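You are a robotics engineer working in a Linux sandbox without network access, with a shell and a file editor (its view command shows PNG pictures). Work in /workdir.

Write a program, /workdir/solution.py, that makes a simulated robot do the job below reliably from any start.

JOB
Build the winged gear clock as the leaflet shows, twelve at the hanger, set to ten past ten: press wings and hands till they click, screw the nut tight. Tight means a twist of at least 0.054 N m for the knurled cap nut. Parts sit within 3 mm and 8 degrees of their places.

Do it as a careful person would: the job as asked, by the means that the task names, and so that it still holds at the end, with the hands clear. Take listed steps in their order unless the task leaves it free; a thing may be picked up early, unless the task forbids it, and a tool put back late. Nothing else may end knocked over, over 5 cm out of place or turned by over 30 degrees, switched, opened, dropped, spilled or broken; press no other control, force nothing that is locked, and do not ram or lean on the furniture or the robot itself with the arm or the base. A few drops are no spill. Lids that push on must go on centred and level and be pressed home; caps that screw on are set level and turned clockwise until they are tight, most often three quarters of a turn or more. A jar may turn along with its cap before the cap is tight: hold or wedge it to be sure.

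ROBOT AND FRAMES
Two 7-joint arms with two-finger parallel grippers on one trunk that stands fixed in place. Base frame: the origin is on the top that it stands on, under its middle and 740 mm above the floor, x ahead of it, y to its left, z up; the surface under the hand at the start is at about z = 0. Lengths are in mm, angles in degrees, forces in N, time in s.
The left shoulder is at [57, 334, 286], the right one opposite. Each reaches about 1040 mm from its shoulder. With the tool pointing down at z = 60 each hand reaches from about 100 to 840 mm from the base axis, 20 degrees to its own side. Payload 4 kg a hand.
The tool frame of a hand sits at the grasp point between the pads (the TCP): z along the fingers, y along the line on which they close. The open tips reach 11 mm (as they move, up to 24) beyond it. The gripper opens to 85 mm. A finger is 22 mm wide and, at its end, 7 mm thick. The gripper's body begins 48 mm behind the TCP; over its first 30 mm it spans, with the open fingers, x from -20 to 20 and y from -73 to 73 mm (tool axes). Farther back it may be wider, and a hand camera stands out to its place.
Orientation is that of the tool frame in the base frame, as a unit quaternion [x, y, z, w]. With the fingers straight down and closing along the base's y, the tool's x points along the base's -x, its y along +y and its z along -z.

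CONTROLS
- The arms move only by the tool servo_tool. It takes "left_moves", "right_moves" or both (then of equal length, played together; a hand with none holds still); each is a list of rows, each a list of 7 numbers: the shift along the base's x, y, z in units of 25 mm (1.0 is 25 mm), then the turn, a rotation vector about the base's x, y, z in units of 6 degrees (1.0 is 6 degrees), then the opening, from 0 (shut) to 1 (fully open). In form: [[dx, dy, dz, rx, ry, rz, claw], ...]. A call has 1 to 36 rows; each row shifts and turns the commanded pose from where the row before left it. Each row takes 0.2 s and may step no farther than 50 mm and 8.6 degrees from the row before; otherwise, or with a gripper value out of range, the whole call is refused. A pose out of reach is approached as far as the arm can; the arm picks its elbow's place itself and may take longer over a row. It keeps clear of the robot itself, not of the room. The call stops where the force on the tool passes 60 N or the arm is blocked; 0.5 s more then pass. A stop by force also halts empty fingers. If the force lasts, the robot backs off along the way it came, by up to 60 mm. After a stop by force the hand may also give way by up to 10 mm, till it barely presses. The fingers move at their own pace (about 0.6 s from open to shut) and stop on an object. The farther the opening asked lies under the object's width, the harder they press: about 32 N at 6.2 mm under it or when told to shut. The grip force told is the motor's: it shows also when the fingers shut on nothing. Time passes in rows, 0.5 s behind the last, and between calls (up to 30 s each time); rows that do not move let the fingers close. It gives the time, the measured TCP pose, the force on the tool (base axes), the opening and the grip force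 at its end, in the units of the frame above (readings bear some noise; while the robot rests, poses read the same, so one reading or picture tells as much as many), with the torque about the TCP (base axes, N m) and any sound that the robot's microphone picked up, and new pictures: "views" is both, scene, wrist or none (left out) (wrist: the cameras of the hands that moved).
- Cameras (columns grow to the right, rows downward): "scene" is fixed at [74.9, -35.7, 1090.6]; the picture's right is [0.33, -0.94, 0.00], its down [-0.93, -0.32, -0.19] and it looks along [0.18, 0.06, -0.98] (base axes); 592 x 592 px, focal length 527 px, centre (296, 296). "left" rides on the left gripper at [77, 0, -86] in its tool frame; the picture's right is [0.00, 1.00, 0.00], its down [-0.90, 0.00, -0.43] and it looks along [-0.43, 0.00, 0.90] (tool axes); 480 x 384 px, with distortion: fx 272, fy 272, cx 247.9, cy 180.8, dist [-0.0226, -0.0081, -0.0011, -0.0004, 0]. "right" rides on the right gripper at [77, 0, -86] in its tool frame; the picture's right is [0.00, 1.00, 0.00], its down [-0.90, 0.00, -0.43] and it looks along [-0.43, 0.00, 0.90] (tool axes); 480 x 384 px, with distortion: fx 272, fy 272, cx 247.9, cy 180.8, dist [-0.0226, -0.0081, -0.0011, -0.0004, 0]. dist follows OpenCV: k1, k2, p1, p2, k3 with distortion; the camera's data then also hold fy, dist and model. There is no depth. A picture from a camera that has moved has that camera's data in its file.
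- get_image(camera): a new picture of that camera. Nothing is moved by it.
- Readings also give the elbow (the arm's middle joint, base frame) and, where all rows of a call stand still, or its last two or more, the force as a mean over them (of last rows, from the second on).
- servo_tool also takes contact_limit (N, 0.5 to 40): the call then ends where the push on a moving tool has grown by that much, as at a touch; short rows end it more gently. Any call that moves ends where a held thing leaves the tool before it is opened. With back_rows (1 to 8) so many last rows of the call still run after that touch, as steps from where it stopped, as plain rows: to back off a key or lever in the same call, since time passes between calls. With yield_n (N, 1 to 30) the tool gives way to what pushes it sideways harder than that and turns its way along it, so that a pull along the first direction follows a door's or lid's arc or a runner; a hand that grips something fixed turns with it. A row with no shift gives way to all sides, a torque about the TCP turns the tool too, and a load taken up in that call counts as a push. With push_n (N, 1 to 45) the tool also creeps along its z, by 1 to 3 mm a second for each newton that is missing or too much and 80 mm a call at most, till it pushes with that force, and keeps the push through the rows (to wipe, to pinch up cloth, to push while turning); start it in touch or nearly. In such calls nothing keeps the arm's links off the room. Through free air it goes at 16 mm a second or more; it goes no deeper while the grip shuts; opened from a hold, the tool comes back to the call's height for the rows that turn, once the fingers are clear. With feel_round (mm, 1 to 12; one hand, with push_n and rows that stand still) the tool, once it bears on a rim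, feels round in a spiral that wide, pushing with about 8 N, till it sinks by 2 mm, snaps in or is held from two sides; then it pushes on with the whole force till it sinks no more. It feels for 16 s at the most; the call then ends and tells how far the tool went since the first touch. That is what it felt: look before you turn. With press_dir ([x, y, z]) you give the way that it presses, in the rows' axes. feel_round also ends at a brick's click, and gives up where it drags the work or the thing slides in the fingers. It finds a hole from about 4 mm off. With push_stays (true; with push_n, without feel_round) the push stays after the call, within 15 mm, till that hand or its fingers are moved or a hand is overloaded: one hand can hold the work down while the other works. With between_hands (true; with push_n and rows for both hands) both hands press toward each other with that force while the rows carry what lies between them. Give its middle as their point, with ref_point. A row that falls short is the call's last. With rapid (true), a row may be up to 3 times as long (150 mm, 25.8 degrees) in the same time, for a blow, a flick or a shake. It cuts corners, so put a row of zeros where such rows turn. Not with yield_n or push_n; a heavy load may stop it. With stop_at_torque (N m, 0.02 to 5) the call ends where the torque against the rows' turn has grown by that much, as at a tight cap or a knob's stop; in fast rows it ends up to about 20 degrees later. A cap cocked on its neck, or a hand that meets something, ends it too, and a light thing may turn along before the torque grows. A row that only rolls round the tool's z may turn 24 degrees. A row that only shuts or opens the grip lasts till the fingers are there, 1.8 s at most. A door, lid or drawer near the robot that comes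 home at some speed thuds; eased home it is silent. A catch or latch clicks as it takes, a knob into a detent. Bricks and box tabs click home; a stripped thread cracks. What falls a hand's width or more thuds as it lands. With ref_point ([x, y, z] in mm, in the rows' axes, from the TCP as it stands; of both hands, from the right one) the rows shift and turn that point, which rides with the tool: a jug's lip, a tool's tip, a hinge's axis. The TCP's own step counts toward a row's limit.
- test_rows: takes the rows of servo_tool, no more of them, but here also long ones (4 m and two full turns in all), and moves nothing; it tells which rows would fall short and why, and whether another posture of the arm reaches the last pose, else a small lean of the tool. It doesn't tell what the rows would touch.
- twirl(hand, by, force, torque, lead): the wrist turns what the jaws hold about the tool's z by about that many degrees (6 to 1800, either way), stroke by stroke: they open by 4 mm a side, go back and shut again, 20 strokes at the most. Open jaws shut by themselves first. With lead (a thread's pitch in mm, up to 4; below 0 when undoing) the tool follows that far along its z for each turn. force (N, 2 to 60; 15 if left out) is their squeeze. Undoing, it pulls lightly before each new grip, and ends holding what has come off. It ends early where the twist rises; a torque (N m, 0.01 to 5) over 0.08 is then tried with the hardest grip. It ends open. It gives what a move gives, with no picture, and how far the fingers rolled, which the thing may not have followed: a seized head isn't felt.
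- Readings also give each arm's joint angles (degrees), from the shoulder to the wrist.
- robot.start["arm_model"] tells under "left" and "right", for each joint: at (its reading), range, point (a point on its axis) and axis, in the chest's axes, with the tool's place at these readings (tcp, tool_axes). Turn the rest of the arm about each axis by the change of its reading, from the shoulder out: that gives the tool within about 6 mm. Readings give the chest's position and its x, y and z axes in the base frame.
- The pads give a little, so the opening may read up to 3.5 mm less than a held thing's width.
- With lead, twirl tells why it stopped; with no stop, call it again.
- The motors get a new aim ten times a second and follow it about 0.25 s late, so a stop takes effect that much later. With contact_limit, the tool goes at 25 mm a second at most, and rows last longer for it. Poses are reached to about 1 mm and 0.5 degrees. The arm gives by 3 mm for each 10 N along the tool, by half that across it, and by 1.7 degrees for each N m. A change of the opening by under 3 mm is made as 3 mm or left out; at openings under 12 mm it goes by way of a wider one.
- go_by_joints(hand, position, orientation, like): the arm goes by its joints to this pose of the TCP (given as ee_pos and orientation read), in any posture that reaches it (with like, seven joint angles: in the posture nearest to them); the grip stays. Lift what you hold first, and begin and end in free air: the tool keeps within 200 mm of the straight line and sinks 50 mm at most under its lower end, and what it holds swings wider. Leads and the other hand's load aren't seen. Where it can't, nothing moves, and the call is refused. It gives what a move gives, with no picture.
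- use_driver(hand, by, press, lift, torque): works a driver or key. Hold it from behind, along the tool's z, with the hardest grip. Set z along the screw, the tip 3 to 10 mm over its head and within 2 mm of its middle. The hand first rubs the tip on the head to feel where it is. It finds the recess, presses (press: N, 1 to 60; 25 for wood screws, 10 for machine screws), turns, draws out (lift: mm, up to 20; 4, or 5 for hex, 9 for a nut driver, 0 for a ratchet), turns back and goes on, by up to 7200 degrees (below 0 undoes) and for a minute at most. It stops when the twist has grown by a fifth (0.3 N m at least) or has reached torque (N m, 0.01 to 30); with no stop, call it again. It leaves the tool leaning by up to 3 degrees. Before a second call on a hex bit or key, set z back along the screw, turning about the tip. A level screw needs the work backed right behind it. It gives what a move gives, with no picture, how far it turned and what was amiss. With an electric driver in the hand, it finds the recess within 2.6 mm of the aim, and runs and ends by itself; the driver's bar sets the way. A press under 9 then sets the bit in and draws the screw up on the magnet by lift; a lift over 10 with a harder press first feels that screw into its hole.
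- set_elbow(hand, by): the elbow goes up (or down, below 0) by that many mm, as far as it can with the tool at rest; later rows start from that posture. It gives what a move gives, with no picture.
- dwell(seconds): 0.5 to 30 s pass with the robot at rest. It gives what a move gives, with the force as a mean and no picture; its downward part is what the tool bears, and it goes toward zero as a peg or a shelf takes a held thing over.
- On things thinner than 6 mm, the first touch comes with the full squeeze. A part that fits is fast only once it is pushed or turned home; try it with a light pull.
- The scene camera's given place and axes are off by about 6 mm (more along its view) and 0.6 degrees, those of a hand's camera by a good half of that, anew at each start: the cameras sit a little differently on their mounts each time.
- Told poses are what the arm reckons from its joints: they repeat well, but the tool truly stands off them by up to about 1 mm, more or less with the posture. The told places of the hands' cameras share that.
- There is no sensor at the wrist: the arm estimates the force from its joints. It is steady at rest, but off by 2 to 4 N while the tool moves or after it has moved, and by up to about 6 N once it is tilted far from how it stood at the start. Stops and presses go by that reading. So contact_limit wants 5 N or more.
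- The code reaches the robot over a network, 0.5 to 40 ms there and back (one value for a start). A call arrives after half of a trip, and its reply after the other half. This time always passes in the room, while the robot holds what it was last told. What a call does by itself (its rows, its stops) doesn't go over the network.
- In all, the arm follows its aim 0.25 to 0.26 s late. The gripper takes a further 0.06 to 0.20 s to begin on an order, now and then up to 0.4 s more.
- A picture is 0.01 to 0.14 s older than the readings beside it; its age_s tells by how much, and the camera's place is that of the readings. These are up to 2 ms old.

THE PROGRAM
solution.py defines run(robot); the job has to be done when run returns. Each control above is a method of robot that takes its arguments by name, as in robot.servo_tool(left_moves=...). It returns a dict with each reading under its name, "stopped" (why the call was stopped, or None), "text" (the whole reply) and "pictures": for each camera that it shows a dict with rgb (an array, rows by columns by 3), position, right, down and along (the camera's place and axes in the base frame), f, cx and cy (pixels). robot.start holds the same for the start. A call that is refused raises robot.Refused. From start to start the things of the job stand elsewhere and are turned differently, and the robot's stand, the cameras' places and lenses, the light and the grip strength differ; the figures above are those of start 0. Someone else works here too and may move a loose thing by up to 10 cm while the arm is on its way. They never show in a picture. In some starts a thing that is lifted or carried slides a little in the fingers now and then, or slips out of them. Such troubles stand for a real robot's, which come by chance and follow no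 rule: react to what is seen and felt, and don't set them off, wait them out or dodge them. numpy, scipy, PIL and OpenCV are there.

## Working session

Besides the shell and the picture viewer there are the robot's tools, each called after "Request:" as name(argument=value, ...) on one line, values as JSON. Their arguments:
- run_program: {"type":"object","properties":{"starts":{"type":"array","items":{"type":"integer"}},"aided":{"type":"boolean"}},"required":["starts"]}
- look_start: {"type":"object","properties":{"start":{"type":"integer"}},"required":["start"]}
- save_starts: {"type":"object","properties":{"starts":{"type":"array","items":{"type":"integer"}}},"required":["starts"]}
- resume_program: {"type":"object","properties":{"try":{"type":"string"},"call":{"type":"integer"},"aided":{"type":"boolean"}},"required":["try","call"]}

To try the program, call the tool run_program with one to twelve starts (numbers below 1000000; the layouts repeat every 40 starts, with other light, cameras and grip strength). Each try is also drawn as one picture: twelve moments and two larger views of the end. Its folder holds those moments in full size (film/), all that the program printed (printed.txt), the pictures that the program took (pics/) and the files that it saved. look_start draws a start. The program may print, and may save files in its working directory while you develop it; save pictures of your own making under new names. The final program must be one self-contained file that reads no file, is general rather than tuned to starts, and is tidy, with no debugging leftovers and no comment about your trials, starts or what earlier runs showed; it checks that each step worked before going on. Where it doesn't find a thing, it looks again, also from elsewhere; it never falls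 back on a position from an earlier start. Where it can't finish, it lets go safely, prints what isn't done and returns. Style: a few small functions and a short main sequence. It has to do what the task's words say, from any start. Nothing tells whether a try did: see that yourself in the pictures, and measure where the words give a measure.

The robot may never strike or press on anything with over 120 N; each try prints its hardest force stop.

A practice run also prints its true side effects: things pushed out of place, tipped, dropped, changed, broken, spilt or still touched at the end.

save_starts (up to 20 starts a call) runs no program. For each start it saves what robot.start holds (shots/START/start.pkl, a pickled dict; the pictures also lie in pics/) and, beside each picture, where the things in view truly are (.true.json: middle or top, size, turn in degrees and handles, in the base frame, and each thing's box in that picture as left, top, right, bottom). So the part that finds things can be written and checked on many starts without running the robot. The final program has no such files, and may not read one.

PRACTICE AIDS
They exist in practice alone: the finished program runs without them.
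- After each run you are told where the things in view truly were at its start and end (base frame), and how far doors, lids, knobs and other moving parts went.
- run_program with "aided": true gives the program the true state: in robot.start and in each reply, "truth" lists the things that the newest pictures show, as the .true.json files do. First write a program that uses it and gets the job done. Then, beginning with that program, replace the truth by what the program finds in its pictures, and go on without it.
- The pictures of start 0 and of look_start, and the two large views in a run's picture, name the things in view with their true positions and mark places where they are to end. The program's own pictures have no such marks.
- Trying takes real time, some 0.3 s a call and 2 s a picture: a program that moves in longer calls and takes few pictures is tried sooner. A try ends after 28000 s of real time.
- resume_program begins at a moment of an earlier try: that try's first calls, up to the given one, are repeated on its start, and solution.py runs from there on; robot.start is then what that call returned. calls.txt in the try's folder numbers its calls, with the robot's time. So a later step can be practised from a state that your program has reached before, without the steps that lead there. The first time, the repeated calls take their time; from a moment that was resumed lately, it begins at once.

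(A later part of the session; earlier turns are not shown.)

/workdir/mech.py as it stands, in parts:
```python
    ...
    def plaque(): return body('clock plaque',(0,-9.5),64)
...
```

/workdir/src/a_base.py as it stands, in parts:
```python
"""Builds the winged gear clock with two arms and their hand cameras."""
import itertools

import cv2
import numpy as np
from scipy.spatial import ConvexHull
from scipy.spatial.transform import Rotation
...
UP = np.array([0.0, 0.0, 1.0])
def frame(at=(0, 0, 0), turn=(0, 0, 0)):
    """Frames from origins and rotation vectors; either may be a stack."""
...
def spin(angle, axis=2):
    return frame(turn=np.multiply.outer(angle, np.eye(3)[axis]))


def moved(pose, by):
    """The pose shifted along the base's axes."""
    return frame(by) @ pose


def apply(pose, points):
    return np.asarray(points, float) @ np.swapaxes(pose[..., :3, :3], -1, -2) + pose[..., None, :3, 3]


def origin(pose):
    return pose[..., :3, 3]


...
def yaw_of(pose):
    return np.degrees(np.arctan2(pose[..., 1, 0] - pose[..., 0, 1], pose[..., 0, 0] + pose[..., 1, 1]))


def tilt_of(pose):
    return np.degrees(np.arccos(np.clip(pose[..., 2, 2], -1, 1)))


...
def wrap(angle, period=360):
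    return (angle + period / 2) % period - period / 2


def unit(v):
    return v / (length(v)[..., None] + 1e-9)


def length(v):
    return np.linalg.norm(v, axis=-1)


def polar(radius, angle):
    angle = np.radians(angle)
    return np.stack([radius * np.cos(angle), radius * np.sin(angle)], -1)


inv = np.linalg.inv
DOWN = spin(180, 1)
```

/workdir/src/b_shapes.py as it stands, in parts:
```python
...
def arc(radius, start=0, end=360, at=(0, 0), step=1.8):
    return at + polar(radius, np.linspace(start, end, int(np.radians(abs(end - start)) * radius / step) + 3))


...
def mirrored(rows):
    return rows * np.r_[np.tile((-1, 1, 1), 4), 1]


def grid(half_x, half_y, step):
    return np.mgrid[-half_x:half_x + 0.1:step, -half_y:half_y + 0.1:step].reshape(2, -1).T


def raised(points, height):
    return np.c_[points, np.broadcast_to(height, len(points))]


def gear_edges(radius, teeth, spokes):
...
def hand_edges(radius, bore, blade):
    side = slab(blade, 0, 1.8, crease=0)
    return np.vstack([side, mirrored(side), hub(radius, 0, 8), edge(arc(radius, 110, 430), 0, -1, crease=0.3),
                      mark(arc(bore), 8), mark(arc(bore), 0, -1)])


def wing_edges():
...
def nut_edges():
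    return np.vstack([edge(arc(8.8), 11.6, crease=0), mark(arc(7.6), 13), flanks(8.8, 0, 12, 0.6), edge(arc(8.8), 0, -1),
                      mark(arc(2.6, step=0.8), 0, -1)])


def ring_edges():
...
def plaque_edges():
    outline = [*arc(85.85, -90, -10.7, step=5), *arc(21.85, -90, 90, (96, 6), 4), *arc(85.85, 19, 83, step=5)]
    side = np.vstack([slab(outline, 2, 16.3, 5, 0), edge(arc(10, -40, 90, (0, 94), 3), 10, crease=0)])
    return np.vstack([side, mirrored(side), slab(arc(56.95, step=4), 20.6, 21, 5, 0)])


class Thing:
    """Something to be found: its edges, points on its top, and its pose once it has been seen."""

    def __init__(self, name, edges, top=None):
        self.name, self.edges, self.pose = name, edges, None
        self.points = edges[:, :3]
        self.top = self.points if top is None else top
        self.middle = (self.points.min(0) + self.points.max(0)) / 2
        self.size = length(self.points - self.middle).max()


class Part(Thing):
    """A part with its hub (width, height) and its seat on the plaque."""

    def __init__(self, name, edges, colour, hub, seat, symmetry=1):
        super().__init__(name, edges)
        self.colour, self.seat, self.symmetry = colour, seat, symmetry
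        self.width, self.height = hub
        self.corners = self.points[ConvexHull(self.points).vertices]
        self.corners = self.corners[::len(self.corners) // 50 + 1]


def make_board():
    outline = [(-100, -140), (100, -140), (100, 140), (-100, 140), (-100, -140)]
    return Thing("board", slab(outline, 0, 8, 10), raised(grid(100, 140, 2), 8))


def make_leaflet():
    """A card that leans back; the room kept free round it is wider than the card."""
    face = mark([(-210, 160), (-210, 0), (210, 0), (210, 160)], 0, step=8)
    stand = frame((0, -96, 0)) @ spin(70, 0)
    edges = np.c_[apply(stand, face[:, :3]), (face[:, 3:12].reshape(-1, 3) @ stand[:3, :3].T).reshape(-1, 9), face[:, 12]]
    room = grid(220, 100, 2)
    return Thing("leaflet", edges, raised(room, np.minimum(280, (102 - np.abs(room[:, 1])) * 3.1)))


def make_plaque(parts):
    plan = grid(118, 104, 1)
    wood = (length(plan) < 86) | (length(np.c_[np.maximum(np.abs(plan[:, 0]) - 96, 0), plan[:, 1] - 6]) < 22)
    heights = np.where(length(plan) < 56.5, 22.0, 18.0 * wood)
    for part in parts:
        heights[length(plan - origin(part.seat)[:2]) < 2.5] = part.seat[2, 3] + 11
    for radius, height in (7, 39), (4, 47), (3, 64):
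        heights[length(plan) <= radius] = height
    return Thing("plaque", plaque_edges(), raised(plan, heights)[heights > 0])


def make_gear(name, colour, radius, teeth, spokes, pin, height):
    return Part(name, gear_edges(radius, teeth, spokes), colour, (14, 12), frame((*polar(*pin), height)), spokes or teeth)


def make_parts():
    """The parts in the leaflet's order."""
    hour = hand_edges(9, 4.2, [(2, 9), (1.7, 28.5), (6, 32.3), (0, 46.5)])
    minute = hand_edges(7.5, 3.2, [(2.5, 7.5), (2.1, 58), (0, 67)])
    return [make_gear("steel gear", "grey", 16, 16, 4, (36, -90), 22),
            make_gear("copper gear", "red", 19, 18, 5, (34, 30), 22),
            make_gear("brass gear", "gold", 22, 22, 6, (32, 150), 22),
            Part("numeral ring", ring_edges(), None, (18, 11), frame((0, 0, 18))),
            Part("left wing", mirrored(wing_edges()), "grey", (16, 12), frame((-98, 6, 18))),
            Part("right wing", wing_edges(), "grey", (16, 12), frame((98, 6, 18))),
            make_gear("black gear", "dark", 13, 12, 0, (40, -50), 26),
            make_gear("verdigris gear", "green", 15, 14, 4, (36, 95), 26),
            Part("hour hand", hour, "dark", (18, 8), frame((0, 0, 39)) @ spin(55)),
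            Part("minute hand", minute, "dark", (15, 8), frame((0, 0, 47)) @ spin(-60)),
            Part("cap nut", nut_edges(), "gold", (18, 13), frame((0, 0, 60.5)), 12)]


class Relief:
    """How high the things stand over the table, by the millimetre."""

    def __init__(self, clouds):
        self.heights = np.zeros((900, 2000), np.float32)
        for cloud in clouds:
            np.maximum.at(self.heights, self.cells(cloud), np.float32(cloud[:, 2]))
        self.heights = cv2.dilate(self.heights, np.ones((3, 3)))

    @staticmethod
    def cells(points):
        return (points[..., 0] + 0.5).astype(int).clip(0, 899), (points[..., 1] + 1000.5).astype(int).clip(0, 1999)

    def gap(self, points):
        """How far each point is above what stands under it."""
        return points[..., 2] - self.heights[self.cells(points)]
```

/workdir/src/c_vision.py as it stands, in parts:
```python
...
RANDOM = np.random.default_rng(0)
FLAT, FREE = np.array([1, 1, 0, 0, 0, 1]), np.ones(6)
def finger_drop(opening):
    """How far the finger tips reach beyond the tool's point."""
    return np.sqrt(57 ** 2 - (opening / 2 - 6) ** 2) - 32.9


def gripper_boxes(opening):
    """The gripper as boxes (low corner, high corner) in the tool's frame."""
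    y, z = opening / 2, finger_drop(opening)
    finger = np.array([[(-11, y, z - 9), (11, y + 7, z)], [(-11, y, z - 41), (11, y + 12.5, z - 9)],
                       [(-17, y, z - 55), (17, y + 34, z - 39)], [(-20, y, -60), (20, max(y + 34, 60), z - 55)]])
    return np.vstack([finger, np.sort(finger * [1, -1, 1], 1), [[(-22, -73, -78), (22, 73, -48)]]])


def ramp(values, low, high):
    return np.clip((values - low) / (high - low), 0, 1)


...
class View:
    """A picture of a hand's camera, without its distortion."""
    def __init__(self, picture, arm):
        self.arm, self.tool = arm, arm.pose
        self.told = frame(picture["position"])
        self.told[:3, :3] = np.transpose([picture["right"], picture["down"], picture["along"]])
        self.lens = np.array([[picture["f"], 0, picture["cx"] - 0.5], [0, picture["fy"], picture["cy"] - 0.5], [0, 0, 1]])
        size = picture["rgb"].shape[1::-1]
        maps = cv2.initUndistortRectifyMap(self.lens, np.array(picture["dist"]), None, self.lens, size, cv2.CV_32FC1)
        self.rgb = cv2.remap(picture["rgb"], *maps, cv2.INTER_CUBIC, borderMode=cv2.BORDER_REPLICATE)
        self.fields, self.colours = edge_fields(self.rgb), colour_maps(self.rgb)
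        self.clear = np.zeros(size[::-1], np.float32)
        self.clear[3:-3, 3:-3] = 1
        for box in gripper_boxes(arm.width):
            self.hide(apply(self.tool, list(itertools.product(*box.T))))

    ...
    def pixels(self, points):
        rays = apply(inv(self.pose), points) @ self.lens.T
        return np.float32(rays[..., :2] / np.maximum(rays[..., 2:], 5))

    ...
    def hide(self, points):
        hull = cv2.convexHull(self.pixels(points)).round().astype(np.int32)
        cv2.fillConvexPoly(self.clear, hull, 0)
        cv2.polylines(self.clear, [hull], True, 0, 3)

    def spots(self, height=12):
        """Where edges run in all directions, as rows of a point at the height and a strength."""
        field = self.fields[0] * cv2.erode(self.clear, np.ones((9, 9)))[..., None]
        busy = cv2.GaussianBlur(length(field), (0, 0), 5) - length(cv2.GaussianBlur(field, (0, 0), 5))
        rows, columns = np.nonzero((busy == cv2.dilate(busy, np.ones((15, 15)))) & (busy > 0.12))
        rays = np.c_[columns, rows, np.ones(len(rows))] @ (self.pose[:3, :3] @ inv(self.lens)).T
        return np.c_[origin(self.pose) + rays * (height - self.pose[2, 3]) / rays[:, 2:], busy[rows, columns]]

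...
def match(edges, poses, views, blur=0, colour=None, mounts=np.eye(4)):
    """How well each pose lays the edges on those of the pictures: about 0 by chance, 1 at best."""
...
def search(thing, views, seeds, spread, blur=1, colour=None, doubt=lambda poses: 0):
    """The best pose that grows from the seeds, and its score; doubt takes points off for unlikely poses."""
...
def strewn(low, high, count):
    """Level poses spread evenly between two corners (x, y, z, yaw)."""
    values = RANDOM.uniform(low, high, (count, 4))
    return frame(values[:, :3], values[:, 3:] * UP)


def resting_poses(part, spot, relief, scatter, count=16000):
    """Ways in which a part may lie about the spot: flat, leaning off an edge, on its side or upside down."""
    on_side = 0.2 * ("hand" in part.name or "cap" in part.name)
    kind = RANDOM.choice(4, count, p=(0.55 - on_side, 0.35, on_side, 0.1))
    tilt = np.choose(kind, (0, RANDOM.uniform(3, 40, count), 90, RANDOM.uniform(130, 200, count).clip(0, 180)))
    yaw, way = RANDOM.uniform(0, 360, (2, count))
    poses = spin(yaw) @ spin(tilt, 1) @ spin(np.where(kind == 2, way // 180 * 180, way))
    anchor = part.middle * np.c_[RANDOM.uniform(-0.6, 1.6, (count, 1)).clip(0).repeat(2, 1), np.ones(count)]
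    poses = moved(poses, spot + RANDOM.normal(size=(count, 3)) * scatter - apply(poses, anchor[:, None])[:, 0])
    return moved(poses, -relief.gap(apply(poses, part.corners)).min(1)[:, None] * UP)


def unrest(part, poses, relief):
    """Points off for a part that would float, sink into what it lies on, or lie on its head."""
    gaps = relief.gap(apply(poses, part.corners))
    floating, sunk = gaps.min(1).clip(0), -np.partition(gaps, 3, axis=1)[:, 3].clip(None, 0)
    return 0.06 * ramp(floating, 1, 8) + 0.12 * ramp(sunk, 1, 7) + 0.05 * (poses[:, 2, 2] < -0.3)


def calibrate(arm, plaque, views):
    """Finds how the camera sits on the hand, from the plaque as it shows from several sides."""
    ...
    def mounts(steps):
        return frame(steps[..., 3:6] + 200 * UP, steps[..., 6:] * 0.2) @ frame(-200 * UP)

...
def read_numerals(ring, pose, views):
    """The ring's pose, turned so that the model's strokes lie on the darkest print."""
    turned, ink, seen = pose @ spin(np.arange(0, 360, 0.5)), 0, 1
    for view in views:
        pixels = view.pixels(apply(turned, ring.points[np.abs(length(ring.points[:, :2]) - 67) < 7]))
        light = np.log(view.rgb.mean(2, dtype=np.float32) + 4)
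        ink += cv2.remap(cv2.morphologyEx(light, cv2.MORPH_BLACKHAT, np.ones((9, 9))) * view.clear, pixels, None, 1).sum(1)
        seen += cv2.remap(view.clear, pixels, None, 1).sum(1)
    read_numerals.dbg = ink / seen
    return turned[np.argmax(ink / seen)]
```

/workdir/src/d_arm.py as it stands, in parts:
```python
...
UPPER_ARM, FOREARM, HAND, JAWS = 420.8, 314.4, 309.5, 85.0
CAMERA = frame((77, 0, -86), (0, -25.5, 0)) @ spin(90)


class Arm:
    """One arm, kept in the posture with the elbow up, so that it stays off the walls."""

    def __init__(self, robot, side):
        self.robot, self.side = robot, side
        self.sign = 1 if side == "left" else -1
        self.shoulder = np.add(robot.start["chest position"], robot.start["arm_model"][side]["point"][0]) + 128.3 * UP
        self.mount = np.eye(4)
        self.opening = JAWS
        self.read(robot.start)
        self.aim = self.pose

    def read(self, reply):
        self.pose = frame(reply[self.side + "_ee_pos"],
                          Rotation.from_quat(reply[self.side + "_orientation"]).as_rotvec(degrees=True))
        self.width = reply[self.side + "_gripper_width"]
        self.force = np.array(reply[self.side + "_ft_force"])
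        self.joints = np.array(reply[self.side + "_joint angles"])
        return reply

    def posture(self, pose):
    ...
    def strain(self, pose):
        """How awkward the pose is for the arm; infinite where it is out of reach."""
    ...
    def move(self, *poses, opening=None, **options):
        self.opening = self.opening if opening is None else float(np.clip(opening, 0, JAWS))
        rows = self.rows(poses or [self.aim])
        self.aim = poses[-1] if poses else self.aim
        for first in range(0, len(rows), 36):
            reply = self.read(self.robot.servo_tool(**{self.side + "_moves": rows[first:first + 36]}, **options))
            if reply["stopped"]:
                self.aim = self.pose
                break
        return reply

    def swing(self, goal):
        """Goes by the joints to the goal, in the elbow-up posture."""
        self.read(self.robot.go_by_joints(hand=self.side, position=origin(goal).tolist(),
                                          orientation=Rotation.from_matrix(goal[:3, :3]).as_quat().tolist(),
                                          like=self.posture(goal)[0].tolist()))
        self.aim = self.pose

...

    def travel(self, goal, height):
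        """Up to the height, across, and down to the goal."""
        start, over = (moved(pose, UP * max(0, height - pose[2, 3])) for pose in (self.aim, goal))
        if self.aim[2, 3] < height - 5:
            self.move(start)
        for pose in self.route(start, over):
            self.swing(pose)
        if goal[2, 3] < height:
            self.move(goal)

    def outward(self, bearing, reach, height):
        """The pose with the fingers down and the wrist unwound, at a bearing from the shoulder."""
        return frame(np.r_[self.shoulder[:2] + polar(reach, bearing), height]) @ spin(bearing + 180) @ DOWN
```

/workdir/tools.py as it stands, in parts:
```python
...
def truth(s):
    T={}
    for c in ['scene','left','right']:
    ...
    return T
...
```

```bash
cd /workdir; cp -r src src_old1; python - <<'E'
s=open('src/a_base.py').read()
s=s.replace("import itertools\n","import copy\nimport itertools\n").replace("from scipy.spatial import ConvexHull","from scipy.spatial import ConvexHull, cKDTree")
s=s.replace('''inv = np.linalg.inv
''','''def combinations(*choices):
    """Every way to pick one value of each choice, as one array for each choice."""
    return np.reshape(np.meshgrid(*choices), (len(choices), -1))


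inv = np.linalg.inv
''')
open('src/a_base.py','w').write(s)

s=open('src/b_shapes.py').read()
old=s[s.index("class Thing:"):s.index("def make_board")]
new='''class Thing:
    """Something to be found: its edges, points on its top, the patches that it hides, and its pose once seen."""

    def __init__(self, name, edges, top=None, patches=None):
        self.name, self.edges, self.pose = name, edges, None
        self.points = edges[:, :3]
        self.top = self.points if top is None else top
        self.patches = [self.points] if patches is None else patches
        self.middle = (self.points.min(0) + self.points.max(0)) / 2
        self.size = length(self.points - self.middle).max()

    @property
    def place(self):
        return apply(self.pose, [self.middle])[0]


class Part(Thing):
    """A part with the hub by which it is held (width, height), its seat on the plaque, and how far it sinks onto that."""

    def __init__(self, name, edges, colour, hub, seat, sink=11, symmetry=1, band=0, patches=None):
        super().__init__(name, edges, patches=patches)
        self.kind, self.colour, self.band = name.split()[1], colour, band
        self.width, self.height = hub
        self.seat, self.sink, self.symmetry = seat, sink, symmetry
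        self.corners = self.points[ConvexHull(self.points).vertices]
        self.corners = self.corners[::len(self.corners) // 50 + 1]
        self.in_hub = np.abs(length(self.points[:, :2]) - band) < self.width / 2 + 0.5
        self.score, self.seated, self.fast = 0, False, self.kind in ("gear", "ring")


def post(at, radius, bottom, top):
    return np.vstack([raised(arc(radius, at=at, step=radius / 2), z) for z in (bottom, top)])


'''
s=s.replace(old,new)
s=s.replace('''    return Thing("plaque", plaque_edges(), raised(plan, heights)[heights > 0])''','''    pins = [post(origin(part.seat)[:2], 4, 18, part.seat[2, 3] + part.sink) for part in parts]
    return Thing("plaque", plaque_edges(), raised(plan, heights)[heights > 0],
                 pins + [post((0, 0), 8, 21, 39), post((0, 94), 11, 4, 12)])''')
s=s.replace('''raised(grid(100, 140, 2), 8))''','''raised(grid(100, 140, 2), 8), [])''')
old=s[s.index("def make_gear"):s.index("class Relief")]
new='''def make_gear(name, colour, radius, teeth, spokes, pin, height):
    return Part(name, gear_edges(radius, teeth, spokes), colour, (14, 12), frame((*polar(*pin), height)), 11, spokes or teeth)


def make_parts():
    """The parts in the leaflet's order; the plaque's y points to the hanger."""
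    hour = hand_edges(9, 4.2, [(2, 9), (1.7, 28.5), (6, 32.3), (0, 46.5)])
    minute = hand_edges(7.5, 3.2, [(2.5, 7.5), (2.1, 58), (0, 67)])
    sectors = [np.array([(*polar(r, start + turn), z) for r in (58, 77) for turn in (0, 10, 20) for z in (0, 11)])
               for start in range(0, 360, 20)]
    return [make_gear("steel gear", "grey", 16, 16, 4, (36, -90), 22),
            make_gear("copper gear", "red", 19, 18, 5, (34, 30), 22),
            make_gear("brass gear", "gold", 22, 22, 6, (32, 150), 22),
            Part("numeral ring", ring_edges(), None, (18, 11), frame((0, 0, 18)), 4, band=67, patches=sectors),
            Part("left wing", mirrored(wing_edges()), "grey", (16, 12), frame((-98, 6, 18))),
            Part("right wing", wing_edges(), "grey", (16, 12), frame((98, 6, 18))),
            make_gear("black gear", "dark", 13, 12, 0, (40, -50), 26),
            make_gear("verdigris gear", "green", 15, 14, 4, (36, 95), 26),
            Part("hour hand", hour, "dark", (18, 8), frame((0, 0, 39)) @ spin(55), 25),
            Part("minute hand", minute, "dark", (15, 8), frame((0, 0, 47)) @ spin(-60), 17),
            Part("cap nut", nut_edges(), "gold", (18, 13), frame((0, 0, 60.5)), 3.5, 12)]


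'''
s=s.replace(old,new)
open('src/b_shapes.py','w').write(s)

s=open('src/c_vision.py').read()
old=s[s.index("def gripper_boxes"):s.index("def ramp")]
new='''def gripper_boxes(opening, shut):
    """The gripper as boxes (low corner, high corner) in the tool's frame, as it goes from one opening to the other."""
    inner, y, z = shut / 2, opening / 2, finger_drop(shut)
    finger = np.array([[(-11, inner, z - 9), (11, y + 7, z)], [(-11, inner, z - 41), (11, y + 12.5, z - 9)],
                       [(-17, inner, z - 55), (17, y + 34, z - 39)], [(-20, inner, -60), (20, max(y + 34, 60), z - 55)]])
    return np.vstack([finger, np.sort(finger * [1, -1, 1], 1), [[(-22, -73, -78), (22, 73, -48)]]])


'''
s=s.replace(old,new).replace("gripper_boxes(arm.width):","gripper_boxes(arm.width, arm.width):")
s=s.replace('''    def spots(self''','''    def without(self, things):
        """The view with those things hidden."""
        view = copy.copy(self)
        view.clear = self.clear.copy()
        for thing in things:
            for patch in thing.patches:
                view.hide(apply(thing.pose, patch))
        return view

    def spots(self''')
s=s.replace('''0.2 * ("hand" in part.name or "cap" in part.name)''','''0.2 * (part.kind in ("hand", "nut"))''')
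s=s.replace("    read_numerals.dbg = ink / seen\n","")
s=s.replace("ring.points[np.abs(length(ring.points[:, :2]) - 67) < 7]","ring.points[np.abs(length(ring.points[:, :2]) - ring.band) < 7]")
s+='''

def is_whole(part, pose, views):
    """Whether both the hub and the rest of the part show at the pose."""
    return all(match(part.edges[some], pose[None], views, 0, part.colour)[0] > 0.1
               for some in (part.in_hub, ~part.in_hub) if some.any())


def fit_lying(part, views, spot, support):
    """The pose of a small part that lies about the spot, and its score."""
    best = None, -1
    for scatter in RANDOM.uniform(2, 14, (16000, 1)), 3:
        seeds = resting_poses(part, spot, support, scatter)
        best = max(best, search(part, views, seeds, FREE * 1.5, 1, part.colour, lambda poses: unrest(part, poses, support)),
                   key=lambda found: found[1])
        spot = apply(best[0], [part.middle])[0]
        if best[1] < 0.08:
            break
    return best


def fit_ring(ring, views, seeds):
    pose, _ = search(ring, views, seeds, FLAT * 2 + 1.5, 2)
    return search(ring, views, read_numerals(ring, pose, views)[None], FREE, 0)


def fit_held(part, grasp, view):
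    """The grasp as it truly is, since a part may slide, tip or turn between the pads, and its score."""
    hub = np.r_[unit(origin(grasp)[:2]) * part.band, part.height / 2]
    expected = inv(grasp) @ frame(hub)

    def doubt(poses):
        change = inv(view.tool) @ poses @ frame(hub) - expected
        return 0.01 * np.log1p(np.c_[origin(change) / (1.5, 1, 2), change[:, :3, 2] / (0.07, 0.02, 0.07)] ** 2).sum(1)

    slips = RANDOM.standard_t(3, (6000, 6)) * (1.2, 0.5, 1.5, 0.5, 3, 1 if part.band else 6)
    seeds = frame(origin(expected) + slips[:, :3], slips[:, 3:] * (1, 1, 0)) @ moved(expected, -origin(expected))
    pose, score = search(part, [view], view.tool @ seeds @ spin(slips[:, 5]) @ frame(-hub), FREE * 0.8, 1, doubt=doubt)
    return inv(pose) @ view.tool, score
'''
open('src/c_vision.py','w').write(s)

s=open('src/d_arm.py').read()
s=s.replace('''        self.opening = JAWS
        self.read''','''        self.opening, self.sounds = JAWS, []
        self.read''')
s=s.replace('''        self.force = np.array(reply[self.side + "_ft_force"])
        self.joints = np.array(reply[self.side + "_joint angles"])
        return reply
''','''        self.sounds.append(str(reply.get("heard")))
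        return reply

    def view(self):
        return View(self.robot.get_image(camera=self.side)["pictures"][self.side], self)
''')
s=s.replace('''        self.aim = self.pose

    def read''','''        self.aim = self.pose
        self.park = self.outward(0, 330, 480) if side == "left" else self.outward(-70, 300, 400)

    def read''')
s=s.replace('''            if reply["stopped"]:
                self.aim = self.pose
                break
        return reply
''','''            if reply["stopped"] or "push_n" in options:
                self.aim = self.pose
                break
        return not reply["stopped"]

    def rise(self, by):
        return self.move(moved(self.aim, by * UP))
''')
s=s.replace('''        self.aim = self.pose

    def route''','''        self.aim = self.pose
        if length(origin(self.pose) - origin(goal)) > 10:
            raise Setback("the arm stopped on its way")

    def route''')
s=s.replace('''    def travel(self, goal, height):
        """Up to the height, across, and down to the goal."""
        start, over = (moved(pose, UP * max(0, height - pose[2, 3])) for pose in (self.aim, goal))
        if self.aim[2, 3] < height - 5:
            self.move(start)
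        for pose in self.route(start, over):
            self.swing(pose)
        if goal[2, 3] < height:
            self.move(goal)
''','''    def travel(self, goal):
        """Up to a height at which nothing is in the way, across, and down to the goal."""
        start, over = (moved(pose, UP * max(0, TRAVEL - pose[2, 3])) for pose in (self.aim, goal))
        if self.aim[2, 3] < TRAVEL - 5:
            self.move(start)
        for pose in self.route(start, over):
            self.swing(pose)
        if not self.move(goal):
            raise Setback("the arm stopped on its way")
''')
s=s.replace('''CAMERA = frame''','''TRAVEL = 140
CAMERA = frame''')
s=s.replace('''class Arm:''','''class Setback(Exception):
    """A step did not work; it may be tried again."""


class Arm:''')
open('src/d_arm.py','w').write(s)
E
cat > src/e_plan.py <<'E'


# ---------------------------------------------------------------- choosing poses

CAMERA_AND_WRIST = np.array([[(20, -25, -130), (105, 25, -68)], [(-45, -45, -360), (45, 45, -78)]])
PLAY = 10


def skin(boxes, margin):
    """Points on the boxes, grown by the margin, and by more the farther they are from the finger tips."""
    clouds = []
    for low, high in boxes:
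        back = (boxes[0, 1, 2] - high[2]) / 20
        grow = margin * np.array([1 + back, 1 + back, back])
        low, high = low - grow, high + grow
        points = combinations(*(np.linspace(a, b, int(7 * (b - a) / max(high - low)) + 2) for a, b in zip(low, high))).T
        clouds.append(points[((points == low) | (points == high)).any(1)])
    return np.float32(np.vstack(clouds))


class Room:
    """The room that a hand needs while its fingers go from one opening to the other."""

    def __init__(self, opening, shut):
        boxes = np.vstack([gripper_boxes(opening, shut), CAMERA_AND_WRIST])
        self.tips = combinations((-12, 12), (-opening / 2 - 8, opening / 2 + 8), finger_drop(shut)).T
        self.tight, self.wide = skin(boxes, 1.2), skin(boxes, 3.5)

    def crowding(self, poses, relief):
        """A cost for coming near to things; infinite where the hand would touch one."""
        tight, wide = (relief.gap(apply(np.float32(poses), cloud)).min(-1) for cloud in (self.tight, self.wide))
        return np.where(tight > 1, 0.5 * (2.2 - tight).clip(0) + 0.7 * (wide < 0), np.inf)


def cheapest(rough, rest):
    """The least of the rough costs plus the rest, which takes long to work out, and its index."""
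    order, best = np.argsort(rough)[:np.isfinite(rough).sum()], (np.inf, 0)
    for first in range(0, min(len(order), 12000), 100):
        some = order[first:first + 100]
        if rough[some[0]] + 0.2 > best[0]:
            break
        best = min(best, *zip(rough[some] + rest(some), some))
    return best


def lean_in(grasps):
    """By how much the tool is turned from the part's axis, about the line on which the fingers close."""
    return np.degrees(np.arctan2(grasps[..., 2, 0], -grasps[..., 2, 2]))


def list_grasps(part):
    """Tool poses in the part's frame that pinch its hub and clear the rest of it, and a cost for each."""
    leans = np.array([0, 8, 16, 24, 36, 50, 65, 80, 95, 125, 140])
    lean, shift, depth = combinations(np.r_[leans, -leans[1:]], (0, 4, -4, 8, -8, 11, -11), np.arange(-2, 7.5))
    drop = finger_drop(part.width)
    pinches = spin(lean, 1) @ DOWN @ frame(np.c_[shift, 0 * shift, depth - drop])
    line = apply(inv(pinches), np.outer(np.arange(0.25, part.height, 0.5) - part.height / 2, UP))
    held = ((np.abs(line[..., 0]) < 10) & (line[..., 2] < drop - 1)).sum(1) / 2
    pinches, costs = pinches[held > 2], (7 / (held + 0.1) + np.abs(shift) / 12)[held > 2]
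    turn, flip = combinations(np.arange(0, 360, 10), (0, 180) if part.band else 0)
    grasps = (spin(turn) @ frame((0, part.band, part.height / 2)) @ spin(flip))[:, None] @ pinches
    grasps, costs = grasps.reshape(-1, 4, 4), np.tile(costs, len(turn))
    aloft = frame((400, 0, 300))
    own, fingers = Relief([apply(aloft, part.points[~part.in_hub])]), skin(gripper_boxes(part.width + PLAY, part.width + 2), 1)
    gaps = np.concatenate([own.gap(apply(np.float32(aloft @ some), fingers[fingers[:, 2] > 10])).min(1)
                           for some in np.array_split(grasps, 50)])
    return grasps[gaps > 1], (costs + 0.5 * (2.2 - gaps).clip(0))[gaps > 1]


def seat_poses(plaque, part, grasps):
    """Tool poses that put the part on its seat, for each grasp, and their costs."""
    lean = np.abs(lean_in(grasps))
    allowed = (lean < 5) & (length(origin(grasps)[:, :2]) < 3.5) if part.kind == "nut" else lean < 30
    seats = plaque.pose @ part.seat @ spin(np.arange(part.symmetry) * 360 / part.symmetry)
    return seats[:, None] @ grasps, np.where(allowed, lean / 15, np.inf)


def stand_poses(spots, part, grasps):
    """Tool poses that set the part down on the spots, as upright as the tool's lean allows, and their costs."""
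    lean = lean_in(grasps)
    tools = spin(np.sign(lean) * np.minimum(np.abs(lean), 40 + 15 * (np.abs(lean) > 100)), 1) @ DOWN
    poses = tools @ inv(grasps)
    lowest = apply(poses, part.corners)[..., 2].min(1)
    floor = np.minimum(lowest, apply(tools, [(x, 0, finger_drop(part.width)) for x in (-13, 13)])[..., 2].min(1) - 1.6)
    tools = moved(tools, -np.c_[apply(poses, [part.middle])[:, 0, :2], floor])
    places = frame(spots)[:, None] @ spin(np.arange(0, 360, 45))
    return places.reshape(-1, 1, 4, 4) @ tools, (tilt_of(poses) / 25) ** 2 + (lowest - floor) / 4
E
cat > src/f_bench.py <<'E'


# ---------------------------------------------------------------- the bench

class Bench:
    """The arms, what they have seen of the things before them, and where they can go."""

    def __init__(self, robot):
        self.arms = [Arm(robot, "left"), Arm(robot, "right")]
        self.arm = self.arms[0]
        self.parts = make_parts()
        self.ring = next(part for part in self.parts if part.kind == "ring")
        self.plaque, self.leaflet, self.boards = make_plaque(self.parts), make_leaflet(), [make_board(), make_board()]
        self.grasps = {}

    def things(self, *but):
        return [thing for thing in (self.plaque, self.leaflet, *self.boards, *self.parts)
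                if thing.pose is not None and thing not in but]

    def loose(self):
        return [part for part in self.parts if not part.seated]

    def missing(self):
        return [part for part in self.parts if part.pose is None]

    def relief(self, *but):
        disc = grid(70, 70, 2)[length(grid(70, 70, 2)) < 70]
        robot = [raised(disc + at, 500) for at in [(0, 0)] + [arm.shoulder[:2] for arm in self.arms]]
        return Relief([apply(thing.pose, thing.top) for thing in self.things(*but)] + robot)

    def other(self, arm):
        return self.arms[arm is self.arms[0]]

    def use(self, arm):
        """Makes way for the arm."""
        other, self.arm = self.other(arm), arm
        if length(origin(other.aim) - origin(other.park)) > 10:
            other.travel(other.park)
        return arm

    def awkwardness(self, arm, poses):
        """A cost for tool poses that strain the arm, slant, or come near the other hand or the wall."""
        wrist = origin(poses) - HAND * poses[..., :3, 2]
        wall = max(self.arms[0].shoulder[1] + 95, *(board.pose[1, 3] + 260 for board in self.boards))
        cost = arm.strain(poses) + (tilt_of(poses @ DOWN) / 30) ** 2
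        cost += (np.maximum(wrist[..., 1] + 50, poses[..., 1, 3] + 100) - wall).clip(0) / 8
        return np.where(length((wrist - origin(self.other(arm).park))[..., :2]) > 170, cost, np.inf)

    def hindrance(self, arm, poses, room, relief):
        """A cost for tool poses near things; infinite where the way up from them is out of reach."""
        way_up = moved(poses, np.multiply.outer(np.outer((0.5, 1), (TRAVEL - poses[:, 2, 3]).clip(0)), UP))
        return np.where(np.isfinite(arm.strain(way_up)).all(0), room.crowding(poses, relief), np.inf)

    def best_pose(self, poses, costs, room, arms=None, but=()):
        """The arm, and the one of the tool poses, that cost least."""
        relief, choices = self.relief(*but), []
        for arm in arms or self.arms:
            rough = costs + self.awkwardness(arm, poses) + 0.5 * (arm is not self.arm) + RANDOM.uniform(0, 0.1, len(poses))
            choices.append((*cheapest(rough, lambda some: self.hindrance(arm, poses[some], room, relief)), arm))
        cost, index, arm = min(choices, key=lambda choice: choice[0])
        if cost == np.inf:
            raise Setback("the place is out of reach")
        return self.use(arm), poses[index]

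    # ------------------------------------------------------------ looking

    def look(self, target, distance, count=2, arm=None, along=None):
        """Views of the target by one arm, each from another side; the first looks along that direction, if it can."""
        yaw, pitch, roll, farther = combinations(range(0, 360, 15), (0, 12, -12, 24, -24), (0, 15, -15, 28, -28), (1, 1.2, 1.5))
        poses = spin(yaw) @ spin(pitch, 1) @ spin(roll, 0) @ DOWN
        sights = (poses @ CAMERA)[:, :3, 2]
        poses = moved(poses, target - (distance * farther)[:, None] * sights - origin(poses @ CAMERA))
        costs = (np.abs(pitch) + np.abs(roll)) / 20 + 6 * (farther - 1) + 20 * (poses[:, 2, 3] < 70)
        wish, views = 0 if along is None else 6 * (1 - sights @ along), []
        for _ in range(count):
            arm, pose = self.best_pose(poses, costs + wish, Room(JAWS + 20, JAWS - 20), arm and [arm])
            arm.travel(pose)
            views.append(arm.view())
            costs, wish = costs + 10 * ramp(sights @ views[-1].pose[:3, 2], 0.87, 0.95), 0
        return views

    def sweep(self, shift):
        """Views of the whole table from high up."""
        views = []
        for arm, (outer, inner) in zip(self.arms, ((330, 40), (-560, -260))):
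            for x, y, pitch in (310, outer, 0), (440, outer, 12), (440, inner, 12), (310, inner, 0):
                self.use(arm).travel(frame((x, y + shift, 260)) @ spin(180) @ spin(pitch, 1) @ DOWN)
                views.append(arm.view())
        return views

    def survey(self):
        """Finds the plaque, the boards and the leaflet, and returns the views."""
        views = []
        for shift in 0, -80:
            views += self.sweep(shift)
            pose, _ = search(self.plaque, views, strewn((100, -420, 0, 0), (500, 320, 0, 360), 30000), FLAT * 4, 2)
            self.plaque.pose, score = search(self.plaque, views, pose @ spin(np.arange(0, 360, 4)), FLAT * 3, 2)
            scores, seeds = [score], strewn((200, -700, 0, 60), (450, 600, 0, 120), 60000)
            for thing in self.boards:
                thing.pose, score = search(thing, views, seeds, FLAT * 4, 2)
                scores, seeds = scores + [score], seeds[length(origin(seeds) - origin(thing.pose)) > 250]
            seeds = strewn((500, -450, 0, -110), (720, 350, 0, -70), 40000)
            self.leaflet.pose, score = search(self.leaflet, views, seeds, FLAT * 4, 2)
            if min(scores + [score]) > 0.25:
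                return views
        raise Setback("the plaque, the boards and the leaflet are not all in sight")

    def adjust(self, arm):
        """Learns how the arm's camera sits, and returns the views that this took."""
        for _ in range(3):
            arm.mount = np.eye(4)
            views = self.look(origin(self.plaque.pose) + 20 * UP, 215, 4, arm)
            self.see_plaque(views[-1:])
            self.plaque.pose = moved(self.plaque.pose, -self.plaque.pose[2, 3] * UP)
            calibrate(arm, self.plaque, views)
            if min(match(self.plaque.edges, self.plaque.pose[None], [view])[0] for view in views) > 0.35:
                return views
        raise Setback("the camera could not be adjusted")

    def fit_plaque(self, views, reach):
        """Follows the plaque, with what is on it, within that reach of its last place; tells whether it showed."""
        last = self.plaque.pose
        if reach:
            seeds = strewn((*(origin(last)[:2] - reach), 0, 0), (*(origin(last)[:2] + reach), 0, 360), 40000)
            pose, _ = search(self.plaque, views, seeds, FLAT * 4, 2)
            seeds = pose @ spin(np.arange(0, 360, 3))
        else:
            seeds = last @ strewn((-5, -5, 0, -3), (5, 5, 0, 3), 1000)
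            views = [view.without(part for part in self.things() if part in self.parts) for view in views]
        pose, score = search(self.plaque, views, seeds, FLAT * 2 + (0, 0, 1, 0, 0, 0), 1,
                             doubt=lambda poses: 0.01 * np.log1p(poses[:, 2, 3] ** 2))
        if score < 0.3 - 0.1 * (reach > 0):
            return False
        self.plaque.pose = pose
        for part in self.parts:
            if part.seated:
                part.pose = pose @ inv(last) @ part.pose
        return not reach or self.fit_plaque(views, 0)

    def see_plaque(self, views):
        """Finds the plaque in the views, or else from higher up; tells whether the views showed it."""
        if self.fit_plaque(views, 0) or self.fit_plaque(views, 120):
            return True
        for distance in 280, 350:
            if self.fit_plaque(self.look(origin(self.plaque.pose), distance, 2, self.arm), 160):
                return False
        raise Setback("the plaque is not in sight")

    def recognise(self, views, spot):
        """Works out which small parts lie at the spot, and how."""
        support, sightings = self.relief(self.leaflet, *self.loose()), []
        for part in self.loose():
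            if part.colour:
                here = part.pose is not None and length((part.place - spot)[:2]) < part.size + 5
                pose, score = fit_lying(part, views, part.place if here else spot, support)
                part.pose = None if here else part.pose
                if score > (0.16 if part.pose is None else part.score - 0.05) and is_whole(part, pose, views):
                    sightings.append((score + 0.05 * (part.pose is None), score, part, pose))
        for _, score, part, pose in sorted(sightings, key=lambda sighting: -sighting[0]):
            taken = [apply(other.pose, other.points) for other in self.things(part)]
            if (cKDTree(np.vstack(taken)).query(apply(pose, part.points))[0] < 2.5).mean() < 0.35:
                part.pose, part.score = pose, score

    def see_ring(self, views, low, high):
        views = [view.without(self.things(self.ring)) for view in views]
        pose, score = fit_ring(self.ring, views, strewn((*low, 0, 0), (*high, 20, 360), 16000))
        self.ring.pose = pose if score > 0.24 else None

    def sift(self, views, tried):
        """Takes a close look at what the views show besides the known things, until no part is missing."""
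        low, high = (100, min(board.pose[1, 3] for board in self.boards) - 220), (600, 700)
        if self.ring.pose is None:
            self.see_ring(views, low, high)
        for _ in range(4 + 2 * len(self.missing())):
            spots = np.vstack([view.without(self.things()).spots() for view in views])
            spots = spots[((spots[:, :2] > low) & (spots[:, :2] < high)).all(1)]
            spots[:, 3] -= 0.1 * ramp(spots[:, 0], 480, 540) + 0.2 * (cKDTree(tried).query(spots[:, :3])[0] < 20)
            if not any(part.colour for part in self.missing()) or spots[:, 3].max(initial=0) < 0.26:
                return
            tried.append(spots[spots[:, 3].argmax(), :3])
            try:
                self.recognise(self.look(tried[-1], 175), tried[-1])
            except Setback:
                continue

    def hunt(self, part, near):
        """Looks for a missing part near a place first, and then all over the table."""
        tried = [np.zeros(3)]
        ys = [board.pose[1, 3] for board in self.boards]
        places = [near, *(board.place for board in self.boards), self.plaque.place]
        for place in places + list(combinations((230, 430), np.linspace(min(ys) - 80, max(ys) + 80, 5), 0).T):
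            if part.pose is None:
                self.sift(self.look(place * (1, 1, 0), 270), tried)
        if part.pose is None:
            raise Setback("it is not in sight")

    def confirm(self, part, arm):
        """Looks closely at where the part was last seen, and returns the views."""
        place = part.place
        views = self.look(place, 175 if part.colour else 250, 2, arm)
        if part is self.ring:
            self.see_ring(views, place[:2] - 30, place[:2] + 30)
            return views
        if tilt_of(part.pose) > 45:
            for way in 1, -1:
                views += self.look(place, 160, 1, views[0].arm, unit(way * part.pose[:3, 2] - UP))
        self.recognise(views, place)
        return views

    # ------------------------------------------------------------ planning

    def free_spots(self, part):
        """A few level, empty spots between the boards; best those that both arms reach."""
        relief, box = self.relief(part), np.ones((2 * int(max(part.size + 8, 32)),) * 2)
        ys = sorted(board.pose[1, 3] for board in self.boards)
        spots = combinations(np.arange(180, 460, 10), np.arange(ys[0], ys[1], 10), 0).T
        high, low = (extreme(relief.heights, box)[relief.cells(spots)] for extreme in (cv2.dilate, cv2.erode))
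        spots[:, 2] = high
        costs = high - low + high / 20 + length(spots - (330, 0, 0)) / 200 + RANDOM.uniform(0, 0.2, len(spots))
        for arm in self.arms:
            costs += 4 * ramp(np.abs(length(spots[:, :2] - arm.shoulder[:2]) - 480), 140, 260)
        chosen = []
        for _ in range(3):
            chosen.append(spots[costs.argmin()])
            costs += 100 * (length(spots - chosen[-1]) < 60)
        return np.array(chosen)

    def best_move(self, part, arm, grasps, costs, to_seat, held=False):
        """The cheapest way to take the part and put it on its seat or on a free spot: cost, grasp and last pose."""
        room, relief = Room(part.width + PLAY, part.width + 2), self.relief(part)

        def rough(poses):
            clear = relief.gap(apply(poses, room.tips)).min(-1) > 1
            return np.where(clear & (poses[..., 2, 2] < -0.55), self.awkwardness(arm, poses), np.inf)

        def rest(some):
            picking = 0 if held else self.hindrance(arm, part.pose @ grasps[some % len(grasps)], room, relief)
            return picking + self.hindrance(arm, ends[some], room, relief)

        if not held:
            costs = costs + rough(part.pose @ grasps) + RANDOM.uniform(0, 0.2, len(grasps))
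            best = np.argsort(costs)[:5000]
            grasps, costs = grasps[best], costs[best]
        ends, tolls = seat_poses(self.plaque, part, grasps) if to_seat else stand_poses(self.free_spots(part), part, grasps)
        totals, ends = (costs + tolls + rough(ends)).ravel(), ends.reshape(-1, 4, 4)
        cost, index = cheapest(totals, rest)
        return cost, grasps[index % len(grasps)], ends[index]

    def plan(self, part, arms):
        """The arm and the grasp for the part, and whether they bring it to its seat in one go."""
        if part not in self.grasps:
            self.grasps[part] = list_grasps(part)
        best = np.inf, None
        for to_seat, toll in (True, 0), (False, 7):
            for arm in arms:
                if best[0] > toll + 2:
                    cost, grasp, _ = self.best_move(part, arm, *self.grasps[part], to_seat)
                    best = min(best, (cost + toll, arm, grasp, to_seat), key=lambda move: move[0])
        if best[0] == np.inf:
            raise Setback("there is no way to take it")
        return best[1:]
E
cat > dev.py <<'E'
import pickle,glob,time,sys,types
for f in ('a_base','b_shapes','c_vision','d_arm','e_plan','f_bench'): exec(compile(open(f'/workdir/src/{f}.py').read(),f,'exec'))
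from tools import sheet
np.set_printoptions(precision=2,suppress=True,linewidth=170)
RUNS=sorted(glob.glob('/workdir/runs/00[789]*'))
def load(run):
    log=pickle.load(open(run+'/log.pkl','rb'))
    arms={s:types.SimpleNamespace(mount=np.eye(4),side=s) for s in ('left','right')}
    try:
        for s,m in pickle.load(open(run+'/mounts.pkl','rb')).items(): arms[s].mount=m
    except FileNotFoundError: pass
    T={}
    for l in log:
        A=arms[l['side']]; A.pose=l['pose']; A.width=l['width']
        l['view']=View(l['pic'],A); T.update({t['name']:t for t in l['truth']}); l['T']=dict(T)
    return log,arms
def tplaque(T): t=T['clock plaque']; return frame([*t['centre'][:2],0])@spin(t['yaw'])@frame([0,-9,0])
def draw(view,edges,pose,z=2,box=None,col=(0,0,255)):
    P=apply(pose,edges[:,:3]); eye=origin(inv(pose)@view.pose)
    a,b=[((eye-edges[:,:3])*n).sum(1)>0 for n in (edges[:,6:9],edges[:,9:12])]
    w=(a^b)+(a&b)*edges[:,12]
    uv=view.pixels(P); im=view.rgb[:,:,::-1].copy(); im=np.uint8(255*(im/255)**.75); im[view.clear==0]=im[view.clear==0]*[.85,1,0.6]+[30,0,0]
    o=np.zeros(2) if box is None else uv.mean(0)-box
    sz=(int(480*z),int(384*z)) if box is None else (int(2*box*z),)*2
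    im=cv2.warpAffine(im,np.array([[z,0,-o[0]*z],[0,z,-o[1]*z]]),sz,flags=cv2.INTER_CUBIC)
    for p,k in zip((uv-o)*z,w):
        if k>0 and abs(p).max()<3000: cv2.circle(im,(int(p[0]*16),int(p[1]*16)),14,col if k==1 else (0,255,0),-1,cv2.LINE_AA,4)
    return im
NAME={'brass gear':'large brass gear','black gear':'small black gear','cap nut':'knurled cap nut'}
OFF={'left wing':(26.3,-16),'right wing':(-26.3,-16),'hour hand':(0,-18.5),'minute hand':(0,-29.5)}
def perr(p,P,T):
    t=T[NAME.get(p.name,p.name)]; o=OFF.get(p.name,(0,0))
    return apply(P,[[-o[0],-o[1],p.height/2]])[0]-t['centre'],tilt_of(P)-t['tilt'],wrap(yaw_of(P)-t['yaw'],360/p.symmetry)*(t['tilt']<60 and 'cap' not in p.name)
def flat(t): return frame([*t['centre'][:2],0])@spin(t['yaw'])
def tpose(p,T):
    t=T[NAME.get(p.name,p.name)]; o=OFF.get(p.name,(0,0))
    return frame(t['centre'])@spin(t['yaw'])@frame([o[0],o[1],-p.height/2])
E
cat > t13.py <<'E'
from dev import *
from tools import truth
fits=pickle.load(open('fits.pkl','rb')); G={}
for s in map(int,sys.argv[1:]):
    rob=types.SimpleNamespace(start=pickle.load(open(f'shots/{s}/start.pkl','rb'))); B=Bench(rob); B.grasps=G; T=truth(s)
    B.plaque.pose=tplaque(T); B.leaflet.pose=flat(T['clock leaflet'])
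    for b,n in zip(B.boards,('gear board','ring board')): b.pose=flat(T[n])
    sup=B.relief(B.leaflet)
    for p in B.parts:
        f=[v for (r,n),v in fits.items() if r.endswith('start%d'%s) and n==p.name]
        if NAME.get(p.name,p.name) not in T: continue
        p.pose=tpose(p,T); t=T[NAME.get(p.name,p.name)]
        if t['tilt']>1 and f: p.pose=f[0]
        elif t['tilt']>1: p.pose=moved(p.pose,-sup.gap(apply(p.pose,p.corners)).min()*UP)
    o='%2d '%s; t0=time.time()
    for p in B.parts:
        if p.pose is None: continue
        try:
            arm,g,seat=B.plan(p,B.arms); c=B.best_move(p,arm,g[None],0,seat,True)[0]
            hub=origin(inv(g)@frame((0,0,p.height/2)))
            o+='%s%s%s%+d'%(p.name[:2],' ' if seat else '*',arm.side[0].upper(),lean_in(g))+('(%.0f)'%c if c>2.5 else '')+'|'
        except Setback: o+=p.name[:2]+' NONE|'
        p.pose=B.plaque.pose@p.seat; p.seated=True
    print(o,'%.0fs'%(time.time()-t0),flush=True)
print({p.name:len(v[0]) for p,v in list(G.items())[:11]})
E
python t13.py 0 17 37
```

```text
 0 st L+0|co L+0|br L+0|nu L+7|le L+0|ri L+0|bl L+0|ve L+0|ho L+0|mi*R+79(5)|ca R+0| 6s
17 st R-8|co R-8|br R+0|nu L+0|le L+0|ri L+7|bl R-8|ve R+0|ho R-8|mi L+0|ca R+0| 5s
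37 st L+0|co L+0|br R+0|nu L-8|le L+0|ri L+0|bl L+0|ve L+0|ho*L-80(5)|mi L+0|ca*R+65(5)| 6s
{'steel gear': 4692, 'copper gear': 4500, 'brass gear': 4504, 'numeral ring': 78624, 'left wing': 8156, 'right wing': 8154, 'black gear': 4900, 'verdigris gear': 4788, 'hour hand': 14764, 'minute hand': 12908, 'cap nut': 41544}
```

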